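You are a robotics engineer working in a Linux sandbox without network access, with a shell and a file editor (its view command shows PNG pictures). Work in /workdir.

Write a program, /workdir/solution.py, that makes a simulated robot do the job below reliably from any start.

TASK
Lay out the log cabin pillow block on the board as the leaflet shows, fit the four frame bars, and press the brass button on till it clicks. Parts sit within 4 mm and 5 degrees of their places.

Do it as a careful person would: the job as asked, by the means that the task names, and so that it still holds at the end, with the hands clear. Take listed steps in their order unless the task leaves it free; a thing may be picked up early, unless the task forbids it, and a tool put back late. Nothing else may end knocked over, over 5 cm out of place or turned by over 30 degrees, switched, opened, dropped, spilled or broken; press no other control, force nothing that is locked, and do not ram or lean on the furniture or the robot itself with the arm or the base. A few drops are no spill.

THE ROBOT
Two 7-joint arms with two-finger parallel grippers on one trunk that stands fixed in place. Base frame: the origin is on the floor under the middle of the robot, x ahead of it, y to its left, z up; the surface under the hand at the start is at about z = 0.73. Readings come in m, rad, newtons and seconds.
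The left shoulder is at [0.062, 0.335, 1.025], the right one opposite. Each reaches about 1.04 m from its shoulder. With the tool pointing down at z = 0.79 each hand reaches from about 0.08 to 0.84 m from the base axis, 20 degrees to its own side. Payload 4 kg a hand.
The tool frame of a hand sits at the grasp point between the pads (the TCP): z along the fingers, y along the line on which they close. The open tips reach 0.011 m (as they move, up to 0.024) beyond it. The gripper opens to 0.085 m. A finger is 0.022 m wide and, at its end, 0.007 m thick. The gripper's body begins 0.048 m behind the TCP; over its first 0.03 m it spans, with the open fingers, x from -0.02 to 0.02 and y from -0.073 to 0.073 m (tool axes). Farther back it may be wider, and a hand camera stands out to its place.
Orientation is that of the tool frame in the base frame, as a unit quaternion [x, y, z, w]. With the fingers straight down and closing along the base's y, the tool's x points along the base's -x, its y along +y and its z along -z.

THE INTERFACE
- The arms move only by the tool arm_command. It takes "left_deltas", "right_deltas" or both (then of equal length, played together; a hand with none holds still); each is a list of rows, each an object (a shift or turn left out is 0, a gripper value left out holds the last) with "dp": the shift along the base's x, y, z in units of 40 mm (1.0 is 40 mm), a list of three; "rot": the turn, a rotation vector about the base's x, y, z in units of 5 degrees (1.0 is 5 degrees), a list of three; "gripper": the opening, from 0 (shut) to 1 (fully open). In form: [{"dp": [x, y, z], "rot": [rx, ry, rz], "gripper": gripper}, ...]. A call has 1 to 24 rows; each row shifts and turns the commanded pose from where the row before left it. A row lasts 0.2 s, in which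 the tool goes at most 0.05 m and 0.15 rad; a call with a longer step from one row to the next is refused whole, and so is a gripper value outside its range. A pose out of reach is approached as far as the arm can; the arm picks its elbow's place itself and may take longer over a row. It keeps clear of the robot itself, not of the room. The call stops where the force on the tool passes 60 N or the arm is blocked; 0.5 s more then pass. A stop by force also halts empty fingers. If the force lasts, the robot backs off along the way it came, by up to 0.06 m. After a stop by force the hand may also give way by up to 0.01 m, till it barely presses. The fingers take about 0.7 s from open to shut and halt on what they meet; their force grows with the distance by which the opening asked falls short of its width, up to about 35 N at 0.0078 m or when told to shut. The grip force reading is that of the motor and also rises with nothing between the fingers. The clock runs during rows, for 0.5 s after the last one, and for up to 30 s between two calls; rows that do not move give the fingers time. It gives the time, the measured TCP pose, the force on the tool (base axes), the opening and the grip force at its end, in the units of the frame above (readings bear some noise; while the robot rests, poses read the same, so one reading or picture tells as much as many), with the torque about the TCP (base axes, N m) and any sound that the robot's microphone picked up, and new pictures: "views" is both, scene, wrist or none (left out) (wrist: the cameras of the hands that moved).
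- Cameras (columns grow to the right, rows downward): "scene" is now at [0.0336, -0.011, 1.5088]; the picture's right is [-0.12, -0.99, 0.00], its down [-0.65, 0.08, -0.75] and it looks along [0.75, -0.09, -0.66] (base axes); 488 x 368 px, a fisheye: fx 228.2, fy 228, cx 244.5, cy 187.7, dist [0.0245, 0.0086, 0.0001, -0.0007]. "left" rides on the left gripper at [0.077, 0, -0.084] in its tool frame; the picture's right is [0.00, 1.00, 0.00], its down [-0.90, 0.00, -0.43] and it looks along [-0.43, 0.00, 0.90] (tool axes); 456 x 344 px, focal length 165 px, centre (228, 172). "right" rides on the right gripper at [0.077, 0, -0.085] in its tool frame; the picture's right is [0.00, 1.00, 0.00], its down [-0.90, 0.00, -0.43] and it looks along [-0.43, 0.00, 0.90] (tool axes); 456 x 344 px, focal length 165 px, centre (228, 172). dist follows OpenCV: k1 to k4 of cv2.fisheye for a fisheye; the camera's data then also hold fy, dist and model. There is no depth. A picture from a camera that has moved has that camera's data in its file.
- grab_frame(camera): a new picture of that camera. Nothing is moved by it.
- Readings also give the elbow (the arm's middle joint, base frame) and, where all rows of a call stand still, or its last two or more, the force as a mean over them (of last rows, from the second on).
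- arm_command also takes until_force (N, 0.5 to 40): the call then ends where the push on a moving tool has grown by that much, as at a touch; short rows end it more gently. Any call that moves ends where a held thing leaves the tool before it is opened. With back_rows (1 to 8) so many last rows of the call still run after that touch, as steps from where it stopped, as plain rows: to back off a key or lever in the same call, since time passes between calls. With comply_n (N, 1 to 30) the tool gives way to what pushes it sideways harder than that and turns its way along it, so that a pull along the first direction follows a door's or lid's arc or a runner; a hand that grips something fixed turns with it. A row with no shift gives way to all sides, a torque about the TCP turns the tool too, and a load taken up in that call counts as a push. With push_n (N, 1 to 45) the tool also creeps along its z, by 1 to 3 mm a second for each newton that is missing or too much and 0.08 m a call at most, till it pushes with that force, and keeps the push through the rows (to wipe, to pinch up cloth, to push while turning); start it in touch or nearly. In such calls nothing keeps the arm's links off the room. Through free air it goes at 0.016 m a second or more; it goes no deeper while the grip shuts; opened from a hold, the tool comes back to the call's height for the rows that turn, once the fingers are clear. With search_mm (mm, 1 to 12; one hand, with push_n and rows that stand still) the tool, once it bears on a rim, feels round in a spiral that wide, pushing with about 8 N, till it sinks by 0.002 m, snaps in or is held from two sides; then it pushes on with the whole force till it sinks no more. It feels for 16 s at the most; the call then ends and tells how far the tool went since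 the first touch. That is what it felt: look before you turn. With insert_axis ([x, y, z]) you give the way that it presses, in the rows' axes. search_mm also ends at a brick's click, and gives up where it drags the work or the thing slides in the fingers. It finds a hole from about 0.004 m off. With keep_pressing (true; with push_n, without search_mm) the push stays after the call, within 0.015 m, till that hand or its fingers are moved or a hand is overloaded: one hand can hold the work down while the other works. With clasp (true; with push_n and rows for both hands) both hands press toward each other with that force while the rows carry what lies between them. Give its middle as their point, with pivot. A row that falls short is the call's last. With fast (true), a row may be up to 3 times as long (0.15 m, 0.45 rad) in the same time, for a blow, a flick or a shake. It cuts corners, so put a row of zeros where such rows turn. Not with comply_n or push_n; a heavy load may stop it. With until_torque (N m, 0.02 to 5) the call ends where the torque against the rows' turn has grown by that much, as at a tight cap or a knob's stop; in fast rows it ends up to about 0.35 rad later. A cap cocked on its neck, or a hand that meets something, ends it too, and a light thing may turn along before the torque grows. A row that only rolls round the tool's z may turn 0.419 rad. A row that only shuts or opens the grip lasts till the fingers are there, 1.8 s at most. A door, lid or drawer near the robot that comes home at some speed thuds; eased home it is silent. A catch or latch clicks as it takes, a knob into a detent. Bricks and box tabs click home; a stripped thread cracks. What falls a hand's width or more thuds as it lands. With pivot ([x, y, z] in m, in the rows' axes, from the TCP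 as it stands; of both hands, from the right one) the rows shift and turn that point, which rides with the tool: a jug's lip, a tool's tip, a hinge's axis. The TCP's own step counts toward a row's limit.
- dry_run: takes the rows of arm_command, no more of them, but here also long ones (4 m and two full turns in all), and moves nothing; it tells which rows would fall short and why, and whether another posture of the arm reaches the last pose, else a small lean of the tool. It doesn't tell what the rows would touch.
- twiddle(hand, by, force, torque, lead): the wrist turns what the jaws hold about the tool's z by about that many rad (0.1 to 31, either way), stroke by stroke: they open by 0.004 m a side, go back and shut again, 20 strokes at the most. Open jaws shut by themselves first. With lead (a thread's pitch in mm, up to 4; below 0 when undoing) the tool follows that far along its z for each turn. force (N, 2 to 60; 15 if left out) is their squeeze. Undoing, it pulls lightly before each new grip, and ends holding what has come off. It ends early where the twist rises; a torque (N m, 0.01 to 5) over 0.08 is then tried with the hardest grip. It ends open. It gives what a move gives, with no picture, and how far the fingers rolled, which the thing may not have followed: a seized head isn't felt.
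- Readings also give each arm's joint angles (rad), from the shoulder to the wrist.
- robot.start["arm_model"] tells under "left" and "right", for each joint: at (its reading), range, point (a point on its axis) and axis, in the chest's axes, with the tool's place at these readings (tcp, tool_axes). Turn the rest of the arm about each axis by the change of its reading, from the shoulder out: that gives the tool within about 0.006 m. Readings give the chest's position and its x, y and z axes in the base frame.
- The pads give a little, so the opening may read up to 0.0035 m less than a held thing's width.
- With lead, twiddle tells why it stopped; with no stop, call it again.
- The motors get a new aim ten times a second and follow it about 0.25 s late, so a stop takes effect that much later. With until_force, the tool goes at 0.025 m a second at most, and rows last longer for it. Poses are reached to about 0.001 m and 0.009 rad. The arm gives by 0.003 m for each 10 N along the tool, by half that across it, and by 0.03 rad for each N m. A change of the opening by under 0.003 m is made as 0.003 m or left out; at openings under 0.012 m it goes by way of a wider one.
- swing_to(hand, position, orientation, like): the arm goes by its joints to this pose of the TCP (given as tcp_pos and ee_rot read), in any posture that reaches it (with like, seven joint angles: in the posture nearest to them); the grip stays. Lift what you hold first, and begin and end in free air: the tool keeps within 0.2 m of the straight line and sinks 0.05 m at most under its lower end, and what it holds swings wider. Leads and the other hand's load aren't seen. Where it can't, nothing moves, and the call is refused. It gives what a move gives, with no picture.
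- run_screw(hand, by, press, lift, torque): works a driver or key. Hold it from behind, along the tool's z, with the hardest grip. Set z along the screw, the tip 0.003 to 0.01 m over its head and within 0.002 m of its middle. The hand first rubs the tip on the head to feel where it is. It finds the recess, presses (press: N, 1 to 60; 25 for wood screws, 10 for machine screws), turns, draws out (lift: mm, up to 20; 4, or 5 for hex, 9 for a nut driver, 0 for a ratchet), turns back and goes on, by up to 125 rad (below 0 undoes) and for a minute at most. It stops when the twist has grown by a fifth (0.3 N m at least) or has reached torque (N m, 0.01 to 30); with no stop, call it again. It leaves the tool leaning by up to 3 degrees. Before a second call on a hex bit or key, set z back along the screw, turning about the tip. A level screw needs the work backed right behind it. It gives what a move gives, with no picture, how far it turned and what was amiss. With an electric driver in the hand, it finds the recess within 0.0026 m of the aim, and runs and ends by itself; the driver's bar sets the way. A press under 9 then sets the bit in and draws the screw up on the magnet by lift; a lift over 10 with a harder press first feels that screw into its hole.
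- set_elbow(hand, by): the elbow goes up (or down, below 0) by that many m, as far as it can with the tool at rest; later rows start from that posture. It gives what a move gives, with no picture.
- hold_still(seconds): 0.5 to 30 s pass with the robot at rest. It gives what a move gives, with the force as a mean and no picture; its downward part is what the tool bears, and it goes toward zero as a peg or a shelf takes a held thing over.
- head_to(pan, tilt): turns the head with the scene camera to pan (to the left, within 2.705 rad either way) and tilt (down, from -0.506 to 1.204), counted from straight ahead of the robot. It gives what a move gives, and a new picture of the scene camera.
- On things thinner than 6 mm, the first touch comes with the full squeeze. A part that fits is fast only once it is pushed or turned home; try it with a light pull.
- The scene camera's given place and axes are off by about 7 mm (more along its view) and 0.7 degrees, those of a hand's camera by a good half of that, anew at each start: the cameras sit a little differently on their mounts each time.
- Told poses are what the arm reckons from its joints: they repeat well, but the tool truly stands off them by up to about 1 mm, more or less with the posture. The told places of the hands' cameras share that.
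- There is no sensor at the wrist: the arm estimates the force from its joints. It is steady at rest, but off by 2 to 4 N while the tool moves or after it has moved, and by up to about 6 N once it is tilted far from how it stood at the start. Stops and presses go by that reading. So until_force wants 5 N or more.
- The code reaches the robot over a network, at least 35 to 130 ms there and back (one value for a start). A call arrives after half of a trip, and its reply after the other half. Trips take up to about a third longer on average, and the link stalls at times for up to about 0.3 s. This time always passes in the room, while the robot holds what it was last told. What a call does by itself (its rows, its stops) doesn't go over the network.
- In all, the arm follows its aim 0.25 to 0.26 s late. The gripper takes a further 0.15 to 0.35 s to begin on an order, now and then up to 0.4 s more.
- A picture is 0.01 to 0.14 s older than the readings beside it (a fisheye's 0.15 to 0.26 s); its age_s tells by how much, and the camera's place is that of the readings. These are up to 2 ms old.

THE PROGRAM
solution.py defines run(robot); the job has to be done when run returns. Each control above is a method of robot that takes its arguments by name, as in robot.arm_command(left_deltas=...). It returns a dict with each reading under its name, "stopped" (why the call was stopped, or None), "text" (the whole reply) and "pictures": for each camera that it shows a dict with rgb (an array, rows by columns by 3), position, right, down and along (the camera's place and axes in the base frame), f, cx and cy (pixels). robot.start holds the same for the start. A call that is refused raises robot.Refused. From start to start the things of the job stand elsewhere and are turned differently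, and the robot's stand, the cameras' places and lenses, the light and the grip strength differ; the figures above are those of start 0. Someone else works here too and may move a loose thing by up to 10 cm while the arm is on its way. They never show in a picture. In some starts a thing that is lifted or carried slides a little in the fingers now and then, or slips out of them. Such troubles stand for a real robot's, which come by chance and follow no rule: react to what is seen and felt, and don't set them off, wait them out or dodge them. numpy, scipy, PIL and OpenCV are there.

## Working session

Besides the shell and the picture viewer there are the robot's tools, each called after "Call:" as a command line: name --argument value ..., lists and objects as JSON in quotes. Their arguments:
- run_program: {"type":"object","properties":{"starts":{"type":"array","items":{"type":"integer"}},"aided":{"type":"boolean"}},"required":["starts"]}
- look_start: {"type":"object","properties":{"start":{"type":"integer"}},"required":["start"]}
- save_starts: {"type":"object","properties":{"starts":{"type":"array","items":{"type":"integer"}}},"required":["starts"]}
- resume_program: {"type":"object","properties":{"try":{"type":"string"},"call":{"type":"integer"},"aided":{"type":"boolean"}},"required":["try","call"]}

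Start 0 reads:
clock: 0.0
left_tcp_pos: [0.4526, 0.0814, 1.0703]
left_ee_rot: [-0.001, 1.0, 0.0, 0.0]
left_ft_force: [0.0, 0.0, 0.0]
left_moment: [0.0, 0.0, 0.0]
left_grip_width: 0.0851
left_grip_force: 0.0
left_joint angles: [0.325, 0.398, -0.37, 1.309, 0.141, 1.459, 2.457]
left_elbow: [0.2139, 0.2842, 1.4139]
right_tcp_pos: [0.4707, -0.2716, 1.0653]
right_ee_rot: [0.001, 1.0, 0.0, 0.001]
right_ft_force: [0.0, 0.0, 0.0]
right_moment: [0.0, 0.0, 0.0]
right_grip_width: 0.0851
right_grip_force: 0.1
right_joint angles: [-0.66, 0.578, -1.368, 1.475, 0.565, 1.539, 2.45]
right_elbow: [0.231, -0.476, 1.381]
chest position: [-0.0001, -0.0002, 1.0248]
chest axes: [[1.0, 0.0004, 0.0], [-0.0004, 1.0, 0.0], [0.0, 0.0, 1.0]]
head pan, tilt: [-0.122, 0.721]
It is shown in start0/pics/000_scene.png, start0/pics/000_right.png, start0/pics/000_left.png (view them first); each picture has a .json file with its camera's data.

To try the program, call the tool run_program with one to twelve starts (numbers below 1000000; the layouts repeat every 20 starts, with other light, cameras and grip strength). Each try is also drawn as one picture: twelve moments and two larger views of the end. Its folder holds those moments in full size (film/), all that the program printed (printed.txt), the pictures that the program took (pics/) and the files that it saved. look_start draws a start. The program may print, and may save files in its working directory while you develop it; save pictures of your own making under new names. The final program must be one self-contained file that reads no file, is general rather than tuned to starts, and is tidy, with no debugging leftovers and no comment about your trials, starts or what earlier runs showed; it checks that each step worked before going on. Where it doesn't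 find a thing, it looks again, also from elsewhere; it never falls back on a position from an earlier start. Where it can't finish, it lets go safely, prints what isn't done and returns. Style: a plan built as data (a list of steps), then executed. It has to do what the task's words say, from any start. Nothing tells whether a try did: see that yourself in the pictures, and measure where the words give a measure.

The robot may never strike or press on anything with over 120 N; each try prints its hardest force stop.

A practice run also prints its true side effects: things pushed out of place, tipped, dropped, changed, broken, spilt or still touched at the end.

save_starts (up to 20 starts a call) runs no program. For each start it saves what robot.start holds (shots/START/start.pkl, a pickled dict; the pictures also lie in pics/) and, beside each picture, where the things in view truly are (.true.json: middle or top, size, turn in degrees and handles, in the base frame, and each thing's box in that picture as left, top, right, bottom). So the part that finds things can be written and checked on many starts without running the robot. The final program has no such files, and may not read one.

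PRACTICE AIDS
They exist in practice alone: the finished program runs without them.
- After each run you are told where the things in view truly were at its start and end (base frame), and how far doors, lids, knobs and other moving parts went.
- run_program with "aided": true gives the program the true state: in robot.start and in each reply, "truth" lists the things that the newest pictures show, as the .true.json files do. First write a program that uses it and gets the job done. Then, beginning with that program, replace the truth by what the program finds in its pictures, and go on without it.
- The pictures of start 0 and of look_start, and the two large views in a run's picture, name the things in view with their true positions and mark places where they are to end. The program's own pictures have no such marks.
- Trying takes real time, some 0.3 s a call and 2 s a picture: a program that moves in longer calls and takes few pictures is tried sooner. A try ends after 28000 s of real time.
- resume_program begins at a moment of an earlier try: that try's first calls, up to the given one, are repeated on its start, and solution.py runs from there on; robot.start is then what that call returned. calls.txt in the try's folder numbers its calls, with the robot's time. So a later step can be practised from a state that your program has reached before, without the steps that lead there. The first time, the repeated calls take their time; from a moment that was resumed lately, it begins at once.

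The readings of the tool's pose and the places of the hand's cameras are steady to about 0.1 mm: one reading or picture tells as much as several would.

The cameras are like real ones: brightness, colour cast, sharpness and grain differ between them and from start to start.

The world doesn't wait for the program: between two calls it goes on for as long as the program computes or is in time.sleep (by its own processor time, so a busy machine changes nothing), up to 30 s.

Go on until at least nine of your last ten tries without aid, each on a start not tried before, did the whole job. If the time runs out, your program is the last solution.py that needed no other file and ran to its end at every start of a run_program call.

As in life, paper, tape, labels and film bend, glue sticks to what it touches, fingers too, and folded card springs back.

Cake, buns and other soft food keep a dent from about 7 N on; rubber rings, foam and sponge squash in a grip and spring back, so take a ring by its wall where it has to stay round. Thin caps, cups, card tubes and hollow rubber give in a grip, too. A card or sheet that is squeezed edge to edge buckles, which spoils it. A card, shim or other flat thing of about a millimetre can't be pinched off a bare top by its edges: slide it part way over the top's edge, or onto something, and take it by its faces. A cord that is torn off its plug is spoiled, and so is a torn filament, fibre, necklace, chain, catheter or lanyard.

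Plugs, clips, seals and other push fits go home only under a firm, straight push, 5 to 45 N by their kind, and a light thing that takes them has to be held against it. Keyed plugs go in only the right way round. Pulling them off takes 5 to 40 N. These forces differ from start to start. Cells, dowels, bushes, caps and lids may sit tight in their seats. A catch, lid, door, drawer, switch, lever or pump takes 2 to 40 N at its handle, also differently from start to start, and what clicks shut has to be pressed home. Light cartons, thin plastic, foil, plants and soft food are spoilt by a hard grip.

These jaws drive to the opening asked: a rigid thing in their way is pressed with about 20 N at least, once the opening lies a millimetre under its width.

```bash
cd /workdir; ls -laR . | head -50; cat start0/pics/*.json; nproc; free -g; python3 -c "import cv2, scipy, numpy; print(cv2.__version__, scipy.__version__, numpy.__version__)"
```

```text
.:
total 16
drwxr-xr-x  4 agent agent 4096 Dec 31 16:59 .
drwxr-xr-x 22 root  root  4096 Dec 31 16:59 ..
drwxr-xr-x  2 agent agent 4096 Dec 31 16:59 pics
drwxr-xr-x  3 agent agent 4096 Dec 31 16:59 start0

./pics:
total 8
drwxr-xr-x 2 agent agent 4096 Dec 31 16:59 .
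drwxr-xr-x 4 agent agent 4096 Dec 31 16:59 ..

./start0:
total 12
drwxr-xr-x 3 agent agent 4096 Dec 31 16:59 .
drwxr-xr-x 4 agent agent 4096 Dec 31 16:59 ..
drwxr-xr-x 2 agent agent 4096 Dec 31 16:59 pics

./start0/pics:
total 776
drwxr-xr-x 2 agent agent   4096 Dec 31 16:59 .
drwxr-xr-x 3 agent agent   4096 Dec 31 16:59 ..
-rw-r--r-- 1 agent agent    197 Jan  1  1970 000_left.json
-rw-r--r-- 1 agent agent 253847 Jan  1  1970 000_left.png
-rw-r--r-- 1 agent agent    195 Jan  1  1970 000_right.json
-rw-r--r-- 1 agent agent 243414 Jan  1  1970 000_right.png
-rw-r--r-- 1 agent agent    274 Jan  1  1970 000_scene.json
-rw-r--r-- 1 agent agent 273140 Jan  1  1970 000_scene.png
{"position": [0.3749, 0.0819, 1.1547], "right": [-0.0006, 1.0, -0.0011], "down": [0.9026, 0.0011, 0.4305], "along": [0.4305, -0.0008, -0.9026], "f": 164.9, "cx": 228.0, "cy": 172.0, "age_s": 0.029}{"position": [0.394, -0.2719, 1.1493], "right": [0.0022, 1.0, -0.0001], "down": [0.9021, -0.002, 0.4315], "along": [0.4315, -0.001, -0.9021], "f": 164.9, "cx": 228.0, "cy": 172.0, "age_s": 0.015}{"position": [0.0336, -0.011, 1.5088], "right": [-0.1211, -0.9926, 0.0], "down": [-0.6545, 0.0798, -0.7518], "along": [0.7463, -0.091, -0.6594], "f": 228.2, "cx": 244.5, "cy": 187.7, "fy": 228.0, "dist": [0.0245, 0.0086, 0.0001, -0.0007], "model": "fisheye", "age_s": 0.188}2
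               total        used        free      shared  buff/cache   available
Mem:               3           0           3           0           0           3
Swap:              0           0           0
4.12.0 1.16.1 2.3.5
```

View /workdir/start0/pics/000_scene.png

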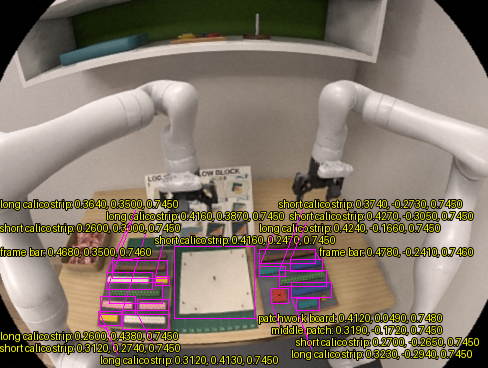

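View /workdir/start0/pics/000_right.png

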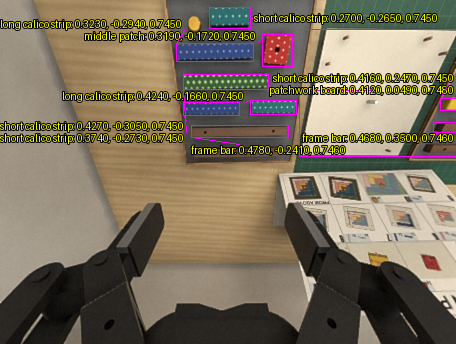

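View /workdir/start0/pics/000_left.png

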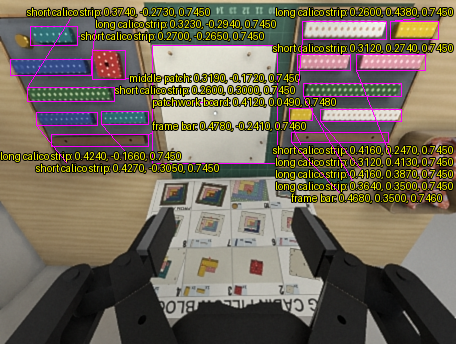

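Call:
save_starts --starts '[0,1,2,3,4,5,6,7,8,9,10,11,12,13,14,15,16,17,18,19]'

```text
shots/0: start.pkl, pics/000_scene.true.json, pics/000_right.true.json, pics/000_left.true.json
shots/1: start.pkl, pics/000_scene.true.json, pics/000_right.true.json, pics/000_left.true.json
shots/2: start.pkl, pics/000_scene.true.json, pics/000_right.true.json, pics/000_left.true.json
shots/3: start.pkl, pics/000_scene.true.json, pics/000_right.true.json, pics/000_left.true.json
shots/4: start.pkl, pics/000_scene.true.json, pics/000_right.true.json, pics/000_left.true.json
shots/5: start.pkl, pics/000_scene.true.json, pics/000_right.true.json, pics/000_left.true.json
shots/6: start.pkl, pics/000_scene.true.json, pics/000_right.true.json, pics/000_left.true.json
shots/7: start.pkl, pics/000_scene.true.json, pics/000_right.true.json, pics/000_left.true.json
shots/8: start.pkl, pics/000_scene.true.json, pics/000_right.true.json, pics/000_left.true.json
shots/9: start.pkl, pics/000_scene.true.json, pics/000_right.true.json, pics/000_left.true.json
shots/10: start.pkl, pics/000_scene.true.json, pics/000_right.true.json, pics/000_left.true.json
shots/11: start.pkl, pics/000_scene.true.json, pics/000_right.true.json, pics/000_left.true.json
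shots/12: start.pkl, pics/000_scene.true.json, pics/000_right.true.json, pics/000_left.true.json
shots/13: start.pkl, pics/000_scene.true.json, pics/000_right.true.json, pics/000_left.true.json
shots/14: start.pkl, pics/000_scene.true.json, pics/000_right.true.json, pics/000_left.true.json
shots/15: start.pkl, pics/000_scene.true.json, pics/000_right.true.json, pics/000_left.true.json
shots/16: start.pkl, pics/000_scene.true.json, pics/000_right.true.json, pics/000_left.true.json
shots/17: start.pkl, pics/000_scene.true.json, pics/000_right.true.json, pics/000_left.true.json
shots/18: start.pkl, pics/000_scene.true.json, pics/000_right.true.json, pics/000_left.true.json
shots/19: start.pkl, pics/000_scene.true.json, pics/000_right.true.json, pics/000_left.true.json
```

Call:
look_start --start 1

```text
clock: 0.0
left_tcp_pos: [0.5087, 0.1892, 1.0195]
left_ee_rot: [0.001, 1.0, 0.001, -0.001]
left_ft_force: [0.0, 0.0, 0.0]
left_moment: [0.0, 0.0, 0.0]
left_grip_width: 0.0852
left_grip_force: 0.1
left_joint angles: [-0.112, 0.492, -0.667, 1.408, 0.305, 1.346, 2.578]
left_elbow: [0.2529, 0.3579, 1.3969]
right_tcp_pos: [0.5025, -0.2083, 1.0107]
right_ee_rot: [0.001, 1.0, 0.0, 0.001]
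right_ft_force: [0.0, 0.0, 0.0]
right_moment: [0.0, 0.0, 0.0]
right_grip_width: 0.0852
right_grip_force: 0.0
right_joint angles: [-0.321, 0.562, -0.974, 1.466, 0.469, 1.358, 2.459]
right_elbow: [0.2661, -0.4071, 1.383]
chest position: [-0.0002, -0.0001, 1.0248]
chest axes: [[1.0, 0.0004, 0.0], [-0.0004, 1.0, 0.0], [0.0, 0.0, 1.0]]
head pan, tilt: [0.208, 1.054]
pictures: runs/002_start1/pics/000_scene.png, runs/002_start1/pics/000_right.png, runs/002_start1/pics/000_left.png
```

```bash
cd /workdir; ls -R shots/0 runs; cat shots/0/pics/000_scene.true.json; python3 -c "
import pickle
s=pickle.load(open('shots/0/start.pkl','rb'))
for k,v in s.items():
    if k=='pictures':
        for c,p in v.items(): print(c,{a:(b.shape if a=='rgb' else b) for a,b in p.items()})
    else: print(k,repr(v))
"
```

```text
runs:
002_start1

runs/002_start1:
pics

runs/002_start1/pics:
000_left.json
000_left.png
000_right.json
000_right.png
000_scene.json
000_scene.png

shots/0:
pics
start.pkl

shots/0/pics:
000_left.json
000_left.png
000_left.true.json
000_right.json
000_right.png
000_right.true.json
000_scene.json
000_scene.png
000_scene.true.json
{"time_s": 0.0, "things": [{"name": "patchwork board", "centre": [0.412, 0.049, 0.748], "size": [0.256, 0.256, 0.036], "yaw": -90.0, "tilt": 0, "foot_top_z": [0.73, 0.765], "box": [174, 246, 254, 318]}, {"name": "middle patch", "centre": [0.319, -0.172, 0.745], "size": [0.048, 0.048, 0.016], "yaw": -3.0, "tilt": 0, "foot_top_z": [0.737, 0.753], "box": [271, 288, 288, 303]}, {"name": "short calico strip", "centre": [0.416, 0.247, 0.745], "size": [0.048, 0.026, 0.016], "yaw": -90.0, "tilt": 0, "foot_top_z": [0.737, 0.753], "box": [155, 276, 169, 285]}, {"name": "long calico strip", "centre": [0.26, 0.438, 0.745], "size": [0.074, 0.026, 0.016], "yaw":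 -90.0, "tilt": 0, "foot_top_z": [0.737, 0.753], "box": [98, 311, 121, 325]}, {"name": "short calico strip", "centre": [0.27, -0.265, 0.745], "size": [0.074, 0.026, 0.016], "yaw": -89.0, "tilt": 0, "foot_top_z": [0.737, 0.753], "box": [296, 298, 319, 310]}, {"name": "long calico strip", "centre": [0.424, -0.166, 0.745], "size": [0.1, 0.026, 0.016], "yaw": -89.0, "tilt": 0, "foot_top_z": [0.737, 0.753], "box": [259, 266, 285, 276]}, {"name": "short calico strip", "centre": [0.312, 0.274, 0.745], "size": [0.1, 0.026, 0.016], "yaw": -90.0, "tilt": 0, "foot_top_z": [0.737, 0.753], "box": [137, 299, 168, 314]}, {"name": "long calico strip", "centre": [0.312, 0.413, 0.745], "size": [0.126, 0.026, 0.016], "yaw": -90.0, "tilt": 0, "foot_top_z": [0.737, 0.753], "box": [100, 296, 135, 314]}, {"name": "short calico strip", "centre": [0.427, -0.305, 0.745], "size": [0.126, 0.026, 0.016], "yaw": -89.0, "tilt": 0, "foot_top_z": [0.737, 0.753], "box": [290, 259, 322, 271]}, {"name": "long calico strip", "centre": [0.323, -0.294, 0.745], "size": [0.152, 0.026, 0.016], "yaw": -89.0, "tilt": 0, "foot_top_z": [0.737, 0.753], "box": [291, 282, 331, 297]}, {"name": "short calico strip", "centre": [0.26, 0.3, 0.745], "size": [0.152, 0.026, 0.016], "yaw": -90.0, "tilt": 0, "foot_top_z": [0.737, 0.753], "box": [122, 310, 168, 329]}, {"name": "long calico strip", "centre": [0.416, 0.387, 0.745], "size": [0.178, 0.026, 0.016], "yaw": -90.0, "tilt": 0, "foot_top_z": [0.737, 0.753], "box": [106, 272, 152, 289]}, {"name": "short calico strip", "centre": [0.374, -0.273, 0.745], "size": [0.178, 0.026, 0.016], "yaw": -89.0, "tilt": 0, "foot_top_z": [0.737, 0.753], "box": [279, 270, 326, 286]}, {"name": "long calico strip", "centre": [0.364, 0.35, 0.745], "size": [0.204, 0.026, 0.016], "yaw": -90.0, "tilt":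 0, "foot_top_z": [0.737, 0.753], "box": [109, 282, 162, 303]}, {"name": "frame bar", "centre": [0.468, 0.35, 0.746], "size": [0.225, 0.02, 0.018], "yaw": -90.0, "tilt": 0, "foot_top_z": [0.737, 0.755], "box": [112, 260, 167, 278]}, {"name": "frame bar", "centre": [0.478, -0.241, 0.746], "size": [0.225, 0.02, 0.018], "yaw": -89.0, "tilt": 0, "foot_top_z": [0.737, 0.755], "box": [259, 249, 315, 263]}]}stopped None
text 'clock: 0.0\nleft_tcp_pos: [0.4526, 0.0814, 1.0703]\nleft_ee_rot: [-0.001, 1.0, 0.0, 0.0]\nleft_ft_force: [0.0, 0.0, 0.0]\nleft_moment: [0.0, 0.0, 0.0]\nleft_grip_width: 0.0851\nleft_grip_force: 0.0\nleft_joint angles: [0.325, 0.398, -0.37, 1.309, 0.141, 1.459, 2.457]\nleft_elbow: [0.2139, 0.2842, 1.4139]\nright_tcp_pos: [0.4707, -0.2716, 1.0653]\nright_ee_rot: [0.001, 1.0, 0.0, 0.001]\nright_ft_force: [0.0, 0.0, 0.0]\nright_moment: [0.0, 0.0, 0.0]\nright_grip_width: 0.0851\nright_grip_force: 0.1\nright_joint angles: [-0.66, 0.578, -1.368, 1.475, 0.565, 1.539, 2.45]\nright_elbow: [0.231, -0.476, 1.381]\nchest position: [-0.0001, -0.0002, 1.0248]\nchest axes: [[1.0, 0.0004, 0.0], [-0.0004, 1.0, 0.0], [0.0, 0.0, 1.0]]\nhead pan, tilt: [-0.122, 0.721]'
clock 0.0
left_tcp_pos [0.4526, 0.0814, 1.0703]
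left_ee_rot [-0.001, 1.0, 0.0, 0.0]
left_ft_force [0.0, 0.0, 0.0]
left_moment [0.0, 0.0, 0.0]
left_grip_width 0.0851
left_grip_force 0.0
left_joint angles [0.325, 0.398, -0.37, 1.309, 0.141, 1.459, 2.457]
left_elbow [0.2139, 0.2842, 1.4139]
right_tcp_pos [0.4707, -0.2716, 1.0653]
right_ee_rot [0.001, 1.0, 0.0, 0.001]
right_ft_force [0.0, 0.0, 0.0]
right_moment [0.0, 0.0, 0.0]
right_grip_width 0.0851
right_grip_force 0.1
right_joint angles [-0.66, 0.578, -1.368, 1.475, 0.565, 1.539, 2.45]
right_elbow [0.231, -0.476, 1.381]
chest position [-0.0001, -0.0002, 1.0248]
chest axes [[1.0, 0.0004, 0.0], [-0.0004, 1.0, 0.0], [0.0, 0.0, 1.0]]
head pan, tilt [-0.122, 0.721]
scene {'position': array([ 0.0336, -0.011 ,  1.5088]), 'right': array([-0.1211, -0.9926,  0.    ]), 'down': array([-0.6545,  0.0798, -0.7518]), 'along': array([ 0.7463, -0.091 , -0.6594]), 'f': 228.2, 'cx': 244.5, 'cy': 187.7, 'fy': 228.0, 'dist': array([ 0.0245,  0.0086,  0.0001, -0.0007]), 'model': 'fisheye', 'age_s': 0.188, 'rgb': (368, 488, 3)}
right {'position': array([ 0.394 , -0.2719,  1.1493]), 'right': array([ 2.2e-03,  1.0e+00, -1.0e-04]), 'down': array([ 0.9021, -0.002 ,  0.4315]), 'along': array([ 0.4315, -0.001 , -0.9021]), 'f': 164.9, 'cx': 228.0, 'cy': 172.0, 'age_s': 0.015, 'rgb': (344, 456, 3)}
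left {'position': array([0.3749, 0.0819, 1.1547]), 'right': array([-6.0e-04,  1.0e+00, -1.1e-03]), 'down': array([0.9026, 0.0011, 0.4305]), 'along': array([ 4.305e-01, -8.000e-04, -9.026e-01]), 'f': 164.9, 'cx': 228.0, 'cy': 172.0, 'age_s': 0.029, 'rgb': (344, 456, 3)}
arm_model {'left': {'at': [0.32481, 0.39811, -0.37018, 1.30847, 0.14137, 1.45979, 2.4569], 'range': [[-3.05433, 3.05433], [-2.19911, 2.19911], [-3.05433, 3.05433], [0.03491, 2.53073], [-3.05433, 3.05433], [-2.04204, 2.04204], [-3.05433, 3.05433]], 'point': [[0.06, 0.33, -0.1284], [0.0617, 0.3351, 0.0], [0.141, 0.3151, 0.1939], [0.2144, 0.2841, 0.3887], [0.3711, 0.1483, 0.3667], [0.4526, 0.0816, 0.3551], [0.4525, 0.0814, 0.1876]], 'axis': [[0.0, 0.0, -1.0], [0.3191, 0.9477, 0.0], [0.3674, -0.1237, 0.9218], [0.6136, 0.7771, -0.1403], [0.7703, -0.6281, -0.1099], [0.6319, 0.775, -0.0002], [0.0005, -0.0006, -1.0]], 'slides': [False, False, False, False, False, False, False], 'tcp': [0.4526, 0.0813, 0.0456], 'tool_axes': [[-1.0, -0.0008, -0.0005], [-0.0008, 1.0, -0.0006], [0.0005, -0.0006, -1.0]]}, 'right': {'at': [-0.66026, 0.57858, -1.36834, 1.4748, 0.56601, 1.53955, 2.45097], 'range': [[-3.05433, 3.05433], [-2.19911, 2.19911], [-3.05433, 3.05433], [0.03491, 2.53073], [-3.05433, 3.05433], [-2.04204, 2.04204], [-3.05433, 3.05433]], 'point': [[0.06, -0.33, -0.1284], [0.0567, -0.3342, 0.0], [0.1436, -0.4098, 0.1761], [0.2312, -0.4762, 0.3557], [0.3887, -0.3396, 0.353], [0.4703, -0.2722, 0.35], [0.4706, -0.2719, 0.1825]], 'axis': [[0.0, 0.0, 1.0], [0.6133, 0.7898, 0.0], [-0.4319, 0.3354, -0.8373], [-0.5244, 0.6619, 0.5356], [-0.7719, -0.6351, 0.0292], [-0.6354, 0.7722, -0.0006], [-0.0019, -0.0008, 1.0]], 'slides': [False, False, False, False, False, False, False], 'tcp': [0.4708, -0.2718, 0.0405], 'tool_axes': [[-1.0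, 0.002, -0.0019], [0.002, 1.0, 0.0009], [0.0019, 0.0008, -1.0]]}}
```

```bash
cd /workdir; mkdir -p dev; python3 -c "
import pickle,cv2,numpy as np
s=pickle.load(open('shots/0/start.pkl','rb'))
for c,p in s['pictures'].items():
    cv2.imwrite('dev/s0_%s.png'%c, cv2.resize(p['rgb'][:,:,::-1],None,fx=3,fy=3,interpolation=cv2.INTER_CUBIC))
"
```

```text
(no output)
```

View /workdir/dev/s0_scene.png

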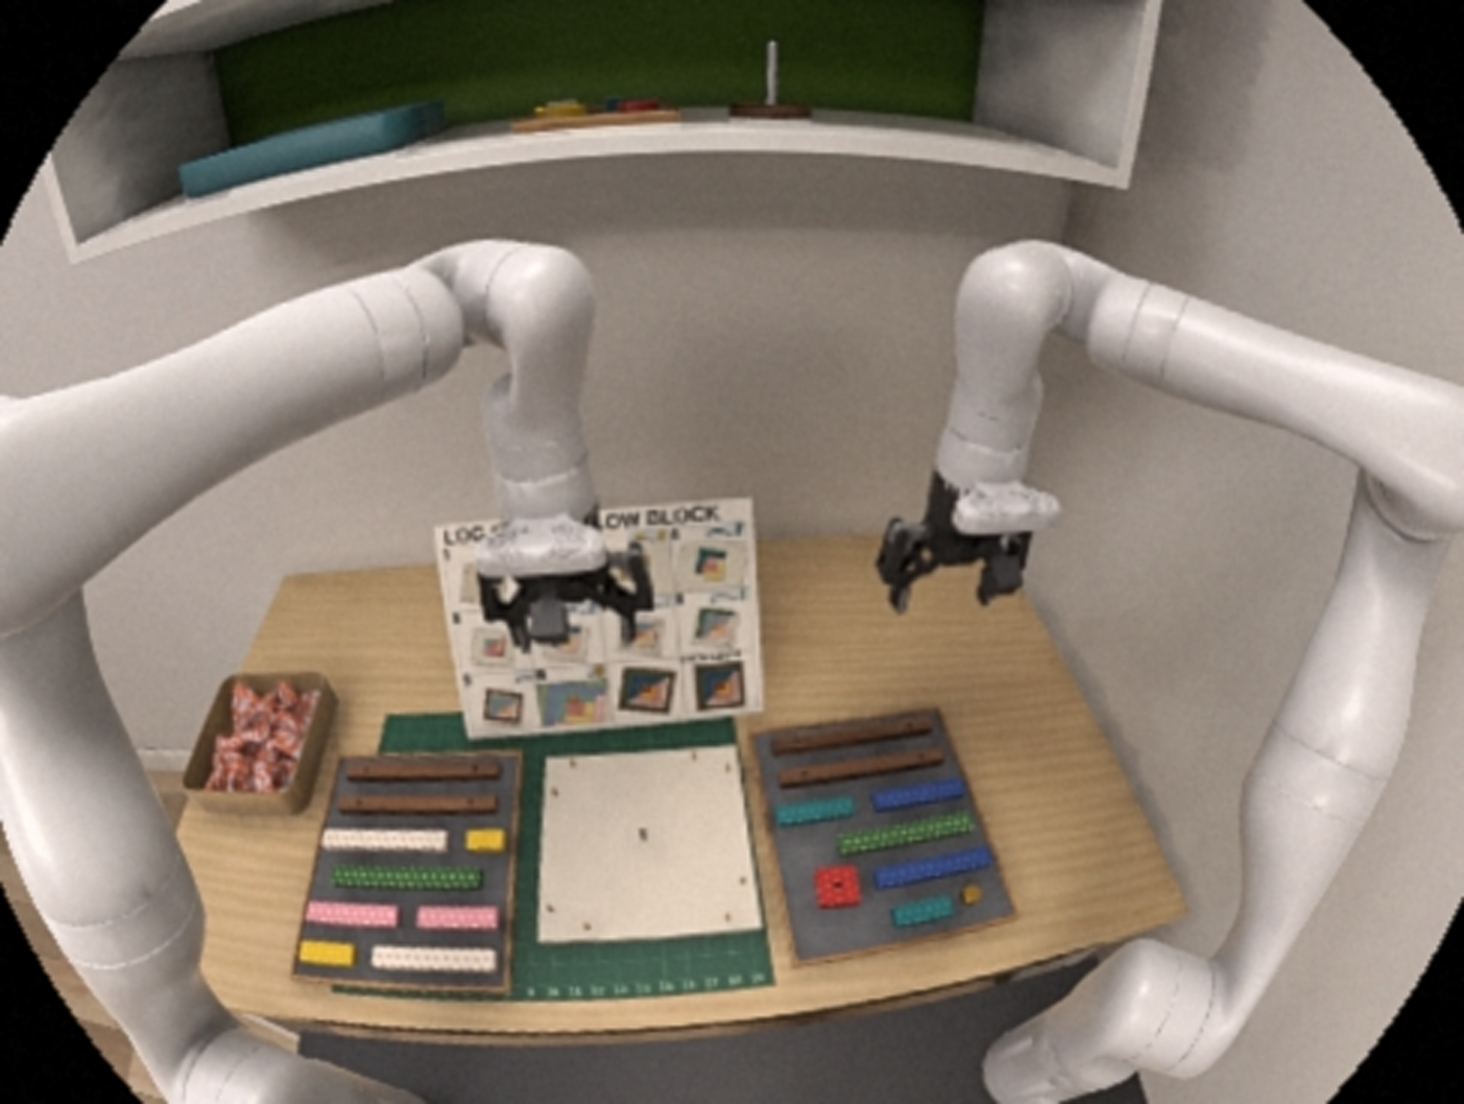

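View /workdir/dev/s0_left.png

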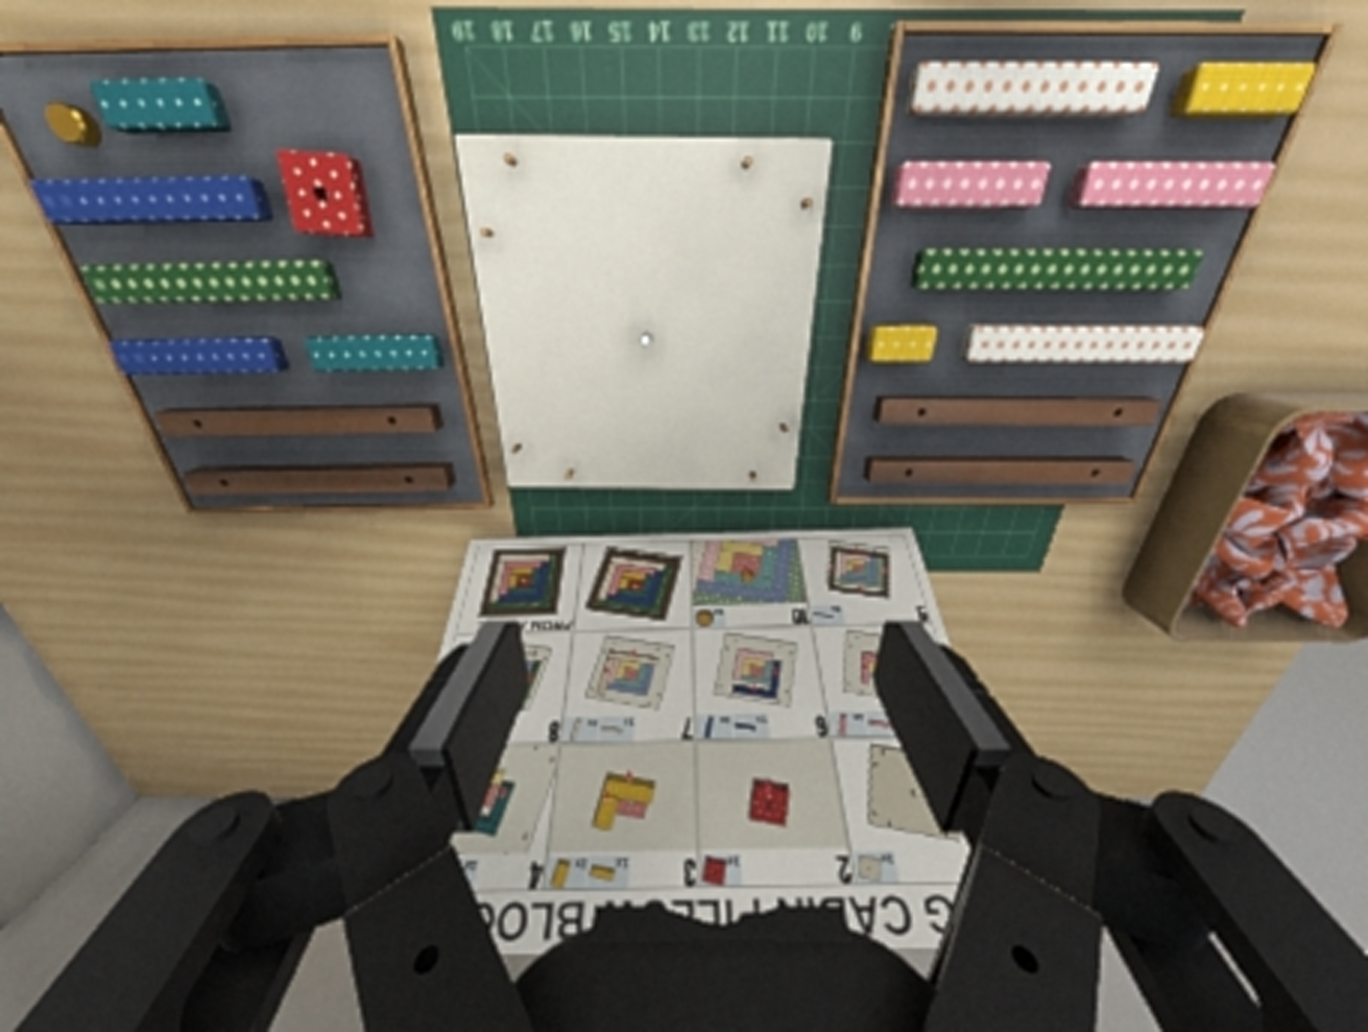

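View /workdir/dev/s0_right.png

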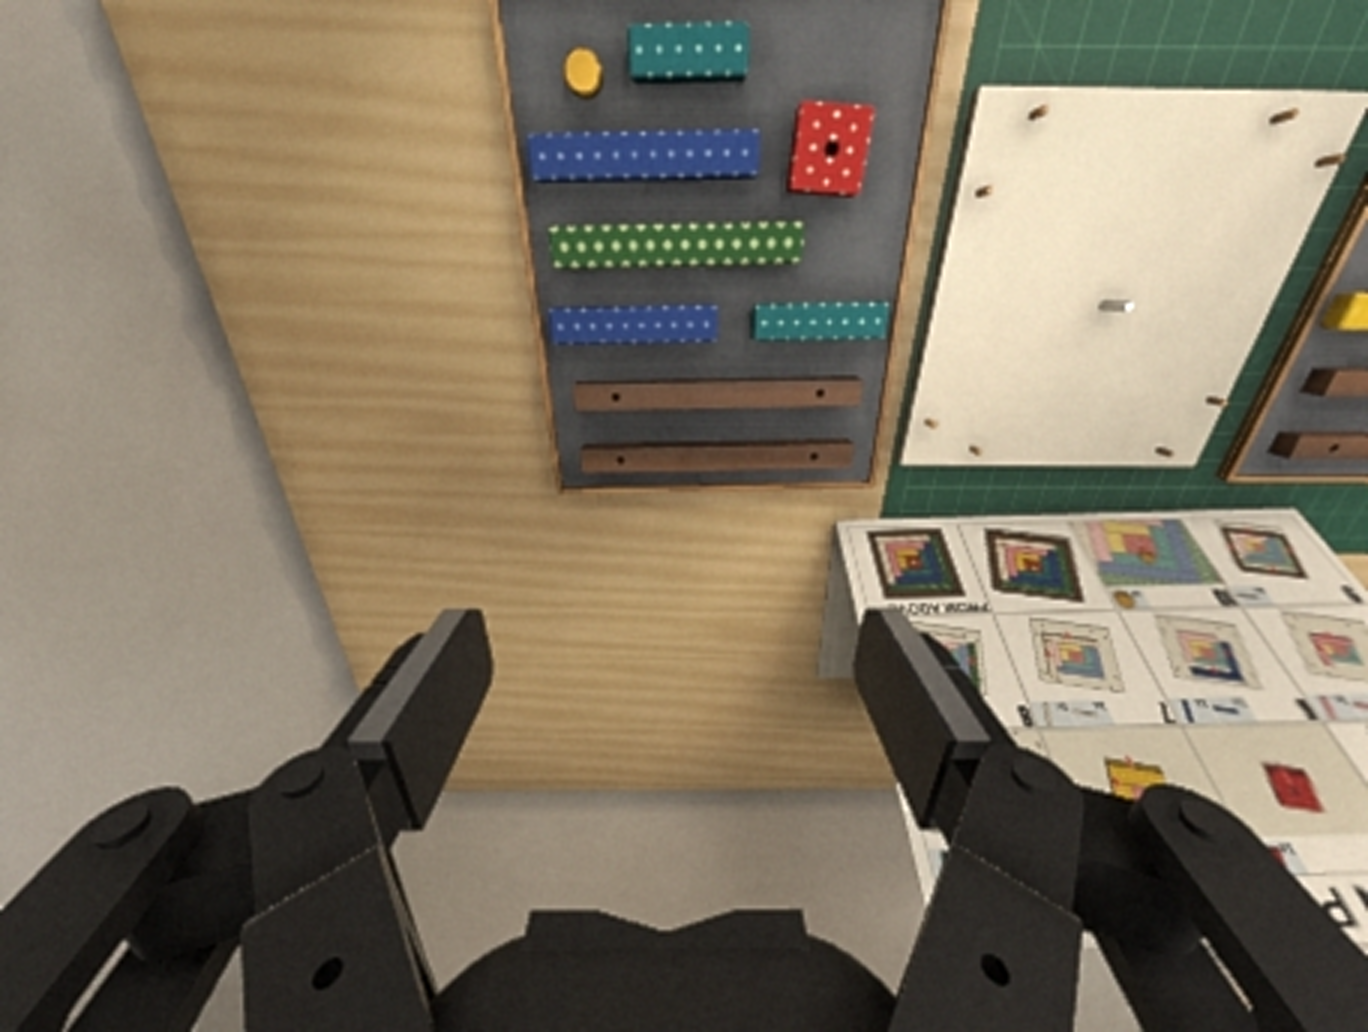

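```bash
cd /workdir; cat > dev/mont.py <<'E'
import pickle,cv2,numpy as np,sys
for name,rng in (('a',range(0,12)),('b',range(12,20))):
    ims=[]
    for i in rng:
        s=pickle.load(open(f'shots/{i}/start.pkl','rb'))
        im=s['pictures']['scene']['rgb'][:,:,::-1].copy()
        cv2.putText(im,str(i),(5,20),0,0.8,(0,255,255),2)
        ims.append(im)
    rows=[np.hstack(ims[k:k+4]) for k in range(0,len(ims),4)]
    cv2.imwrite(f'dev/mont_{name}.png',np.vstack(rows))
E
python3 dev/mont.py
python3 - <<'E'
import json,glob,pickle
for i in range(20):
    things={}
    for c in ('scene','left','right'):
        for t in json.load(open(f'/workdir/shots/{i}/pics/000_{c}.true.json'))['things']:
            things[(t['name'],tuple(t['centre']))]=t
    s=pickle.load(open(f'/workdir/shots/{i}/start.pkl','rb'))
    print(i,len(things),s['left_tcp_pos'],s['right_tcp_pos'],s['head pan, tilt'])
    for k,t in things.items():
        if 'strip' not in t['name']: print('    ',t['name'],t['centre'],t['size'],t['yaw'],t['foot_top_z'], {a:b for a,b in t.items() if a not in('name','centre','size','yaw','foot_top_z','box','tilt')})
E
```

```text
0 16 [0.4526, 0.0814, 1.0703] [0.4707, -0.2716, 1.0653] [-0.122, 0.721]
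     patchwork board [0.412, 0.049, 0.748] [0.256, 0.256, 0.036] -90.0 [0.73, 0.765] {}
     middle patch [0.319, -0.172, 0.745] [0.048, 0.048, 0.016] -3.0 [0.737, 0.753] {}
     frame bar [0.468, 0.35, 0.746] [0.225, 0.02, 0.018] -90.0 [0.737, 0.755] {}
     frame bar [0.478, -0.241, 0.746] [0.225, 0.02, 0.018] -89.0 [0.737, 0.755] {}
1 16 [0.5087, 0.1892, 1.0195] [0.5025, -0.2083, 1.0107] [0.208, 1.054]
     patchwork board [0.522, 0.102, 0.748] [0.256, 0.256, 0.036] -90.0 [0.73, 0.765] {}
     middle patch [0.37, -0.089, 0.745] [0.048, 0.048, 0.016] -92.0 [0.737, 0.753] {}
     frame bar [0.573, 0.4, 0.746] [0.225, 0.02, 0.018] -89.0 [0.737, 0.755] {}
     frame bar [0.566, -0.191, 0.746] [0.225, 0.02, 0.018] -92.0 [0.737, 0.755] {}
2 16 [0.4471, 0.1086, 1.0623] [0.4657, -0.2805, 1.0366] [-0.017, 0.759]
     patchwork board [0.546, 0.06, 0.748] [0.256, 0.256, 0.036] -92.0 [0.73, 0.765] {}
     middle patch [0.419, -0.155, 0.745] [0.048, 0.048, 0.016] -90.0 [0.737, 0.753] {}
     frame bar [0.618, 0.35, 0.746] [0.225, 0.02, 0.018] -90.0 [0.737, 0.755] {}
     frame bar [0.739, -0.28, 0.739] [0.225, 0.02, 0.018] -90.0 [0.73, 0.748] {}
3 16 [0.5326, 0.1074, 0.9911] [0.4819, -0.2513, 1.0263] [0.173, 0.998]
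     patchwork board [0.424, 0.057, 0.748] [0.256, 0.256, 0.036] -89.0 [0.73, 0.765] {}
     middle patch [0.352, -0.164, 0.745] [0.048, 0.048, 0.016] -54.0 [0.737, 0.753] {}
     frame bar [0.518, 0.35, 0.746] [0.225, 0.02, 0.018] -90.0 [0.737, 0.755] {}
     frame bar [0.518, -0.25, 0.746] [0.225, 0.02, 0.018] -90.0 [0.737, 0.755] {}
4 16 [0.5237, 0.1465, 1.0088] [0.4687, -0.2767, 1.0736] [-0.161, 0.923]
     patchwork board [0.46, 0.05, 0.748] [0.256, 0.256, 0.036] -90.0 [0.73, 0.765] {}
     middle patch [0.322, -0.153, 0.745] [0.048, 0.048, 0.016] -87.0 [0.737, 0.753] {}
     frame bar [0.519, 0.348, 0.746] [0.225, 0.02, 0.018] -87.0 [0.737, 0.755] {}
     frame bar [0.525, -0.238, 0.746] [0.225, 0.02, 0.018] -87.0 [0.737, 0.755] {}
5 16 [0.5118, 0.1829, 1.0315] [0.5763, -0.327, 0.9746] [0.213, 1.023]
     patchwork board [0.52, 0.045, 0.748] [0.256, 0.256, 0.036] -93.0 [0.73, 0.765] {}
     middle patch [0.455, -0.145, 0.745] [0.048, 0.048, 0.016] -168.0 [0.737, 0.753] {}
     frame bar [0.622, 0.348, 0.746] [0.225, 0.02, 0.018] -90.0 [0.737, 0.755] {}
     frame bar [0.618, -0.236, 0.746] [0.225, 0.02, 0.018] -95.0 [0.737, 0.755] {}
6 16 [0.5283, 0.1282, 1.0063] [0.521, -0.3565, 1.0172] [0.19, 0.803]
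     patchwork board [0.529, 0.057, 0.748] [0.256, 0.256, 0.036] -88.0 [0.73, 0.765] {}
     middle patch [0.437, -0.159, 0.745] [0.048, 0.048, 0.016] -159.0 [0.737, 0.753] {}
     frame bar [0.626, 0.349, 0.746] [0.225, 0.02, 0.018] -89.0 [0.737, 0.755] {}
     frame bar [0.641, -0.245, 0.746] [0.225, 0.02, 0.018] -81.0 [0.737, 0.755] {}
7 16 [0.5219, 0.1489, 1.0037] [0.5286, -0.2929, 0.9997] [0.11, 1.093]
     patchwork board [0.492, 0.055, 0.748] [0.256, 0.256, 0.036] -91.0 [0.73, 0.765] {}
     middle patch [0.451, -0.137, 0.745] [0.048, 0.048, 0.016] -84.0 [0.737, 0.753] {}
     frame bar [0.564, 0.348, 0.746] [0.225, 0.02, 0.018] -89.0 [0.737, 0.755] {}
     frame bar [0.717, -0.284, 0.739] [0.225, 0.02, 0.018] 97.0 [0.73, 0.748] {}
8 16 [0.4562, 0.0573, 1.019] [0.5525, -0.4401, 1.0049] [0.206, 1.08]
     patchwork board [0.397, 0.001, 0.748] [0.256, 0.256, 0.036] -89.0 [0.73, 0.765] {}
     middle patch [0.288, -0.214, 0.745] [0.048, 0.048, 0.016] -150.0 [0.737, 0.753] {}
     frame bar [0.457, 0.297, 0.746] [0.225, 0.02, 0.018] -90.0 [0.737, 0.755] {}
     frame bar [0.462, -0.303, 0.746] [0.225, 0.02, 0.018] -94.0 [0.737, 0.755] {}
9 16 [0.5135, 0.1775, 1.0249] [0.53, -0.32, 0.9804] [0.328, 1.084]
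     patchwork board [0.448, 0.052, 0.748] [0.256, 0.256, 0.036] -91.0 [0.73, 0.765] {}
     middle patch [0.32, -0.151, 0.745] [0.048, 0.048, 0.016] -93.0 [0.737, 0.753] {}
     frame bar [0.511, 0.35, 0.746] [0.225, 0.02, 0.018] -87.0 [0.737, 0.755] {}
     frame bar [0.514, -0.255, 0.746] [0.225, 0.02, 0.018] -93.0 [0.737, 0.755] {}
10 16 [0.5161, 0.1706, 0.9768] [0.4891, -0.312, 0.9888] [-0.138, 1.035]
     patchwork board [0.615, 0.007, 0.748] [0.256, 0.256, 0.036] -93.0 [0.73, 0.765] {}
     middle patch [0.495, -0.211, 0.745] [0.048, 0.048, 0.016] -104.0 [0.737, 0.753] {}
     frame bar [0.668, 0.3, 0.746] [0.225, 0.02, 0.018] -90.0 [0.737, 0.755] {}
     frame bar [0.672, -0.285, 0.746] [0.225, 0.02, 0.018] -90.0 [0.737, 0.755] {}
11 16 [0.4474, 0.1033, 1.0636] [0.4821, -0.2511, 1.0263] [0.412, 1.201]
     patchwork board [0.46, 0.05, 0.748] [0.256, 0.256, 0.036] -90.0 [0.73, 0.765] {}
     middle patch [0.322, -0.141, 0.745] [0.048, 0.048, 0.016] -91.0 [0.737, 0.753] {}
     frame bar [0.523, 0.338, 0.746] [0.225, 0.02, 0.018] -91.0 [0.737, 0.755] {}
     frame bar [0.52, -0.239, 0.746] [0.225, 0.02, 0.018] -91.0 [0.737, 0.755] {}
12 16 [0.5274, 0.1315, 1.0074] [0.4917, -0.2325, 1.0146] [0.188, 0.763]
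     patchwork board [0.476, 0.06, 0.748] [0.256, 0.256, 0.036] -88.0 [0.73, 0.765] {}
     middle patch [0.329, -0.143, 0.745] [0.048, 0.048, 0.016] -93.0 [0.737, 0.753] {}
     frame bar [0.518, 0.35, 0.746] [0.225, 0.02, 0.018] -90.0 [0.737, 0.755] {}
     frame bar [0.522, -0.249, 0.746] [0.225, 0.02, 0.018] -93.0 [0.737, 0.755] {}
13 16 [0.4268, 0.1714, 1.0629] [0.5517, -0.2985, 0.9749] [-0.007, 1.129]
     patchwork board [0.347, 0.098, 0.748] [0.256, 0.256, 0.036] -92.0 [0.73, 0.765] {}
     middle patch [0.269, -0.105, 0.745] [0.048, 0.048, 0.016] -90.0 [0.737, 0.753] {}
     frame bar [0.47, 0.399, 0.746] [0.225, 0.02, 0.018] -87.0 [0.737, 0.755] {}
     frame bar [0.468, -0.2, 0.746] [0.225, 0.02, 0.018] -90.0 [0.737, 0.755] {}
14 16 [0.5687, 0.3626, 0.9724] [0.5198, -0.1582, 0.9791] [-0.113, 1.19]
     patchwork board [0.441, 0.155, 0.748] [0.256, 0.256, 0.036] 178.0 [0.73, 0.765] {}
     middle patch [0.346, -0.052, 0.745] [0.048, 0.048, 0.016] 82.0 [0.737, 0.753] {}
     frame bar [0.518, 0.45, 0.746] [0.225, 0.02, 0.018] -90.0 [0.737, 0.755] {}
     frame bar [0.518, -0.15, 0.746] [0.225, 0.02, 0.018] -90.0 [0.737, 0.755] {}
15 16 [0.5259, 0.1352, 0.9787] [0.5228, -0.346, 0.9809] [0.009, 0.986]
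     patchwork board [0.464, 0.04, 0.748] [0.256, 0.256, 0.036] -90.0 [0.73, 0.765] {}
     middle patch [0.343, -0.163, 0.745] [0.048, 0.048, 0.016] -91.0 [0.737, 0.753] {}
     frame bar [0.518, 0.35, 0.746] [0.225, 0.02, 0.018] -90.0 [0.737, 0.755] {}
     frame bar [0.518, -0.25, 0.746] [0.225, 0.02, 0.018] -90.0 [0.737, 0.755] {}
16 16 [0.3748, 0.0278, 1.0445] [0.5472, -0.5327, 0.9825] [-0.061, 1.04]
     patchwork board [0.477, -0.051, 0.748] [0.256, 0.256, 0.036] -90.0 [0.73, 0.765] {}
     middle patch [0.369, -0.255, 0.745] [0.048, 0.048, 0.016] -90.0 [0.737, 0.753] {}
     frame bar [0.568, 0.25, 0.746] [0.225, 0.02, 0.018] -90.0 [0.737, 0.755] {}
     frame bar [0.568, -0.35, 0.746] [0.225, 0.02, 0.018] -90.0 [0.737, 0.755] {}
17 16 [0.5096, 0.1886, 1.0507] [0.4808, -0.2534, 1.0741] [0.449, 1.025]
     patchwork board [0.469, 0.051, 0.748] [0.256, 0.256, 0.036] -92.0 [0.73, 0.765] {}
     middle patch [0.347, -0.147, 0.745] [0.048, 0.048, 0.016] -98.0 [0.737, 0.753] {}
     frame bar [0.518, 0.35, 0.746] [0.225, 0.02, 0.018] -90.0 [0.737, 0.755] {}
     frame bar [0.523, -0.239, 0.746] [0.225, 0.02, 0.018] -90.0 [0.737, 0.755] {}
18 16 [0.5321, 0.1099, 1.015] [0.5667, -0.4951, 0.9783] [-0.346, 0.702]
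     patchwork board [0.541, -0.014, 0.748] [0.256, 0.256, 0.036] -91.0 [0.73, 0.765] {}
     middle patch [0.419, -0.205, 0.745] [0.048, 0.048, 0.016] -90.0 [0.737, 0.753] {}
     frame bar [0.613, 0.288, 0.746] [0.225, 0.02, 0.018] -91.0 [0.737, 0.755] {}
     frame bar [0.848, -0.305, 0.739] [0.225, 0.02, 0.018] -95.0 [0.73, 0.748] {}
19 16 [0.4474, 0.1063, 1.0347] [0.4805, -0.2547, 1.0385] [0.094, 1.063]
     patchwork board [0.485, 0.057, 0.748] [0.256, 0.256, 0.036] -91.0 [0.73, 0.765] {}
     middle patch [0.412, -0.143, 0.745] [0.048, 0.048, 0.016] 10.0 [0.737, 0.753] {}
     frame bar [0.515, 0.354, 0.746] [0.225, 0.02, 0.018] -88.0 [0.737, 0.755] {}
     frame bar [0.518, -0.25, 0.746] [0.225, 0.02, 0.018] -90.0 [0.737, 0.755] {}
```

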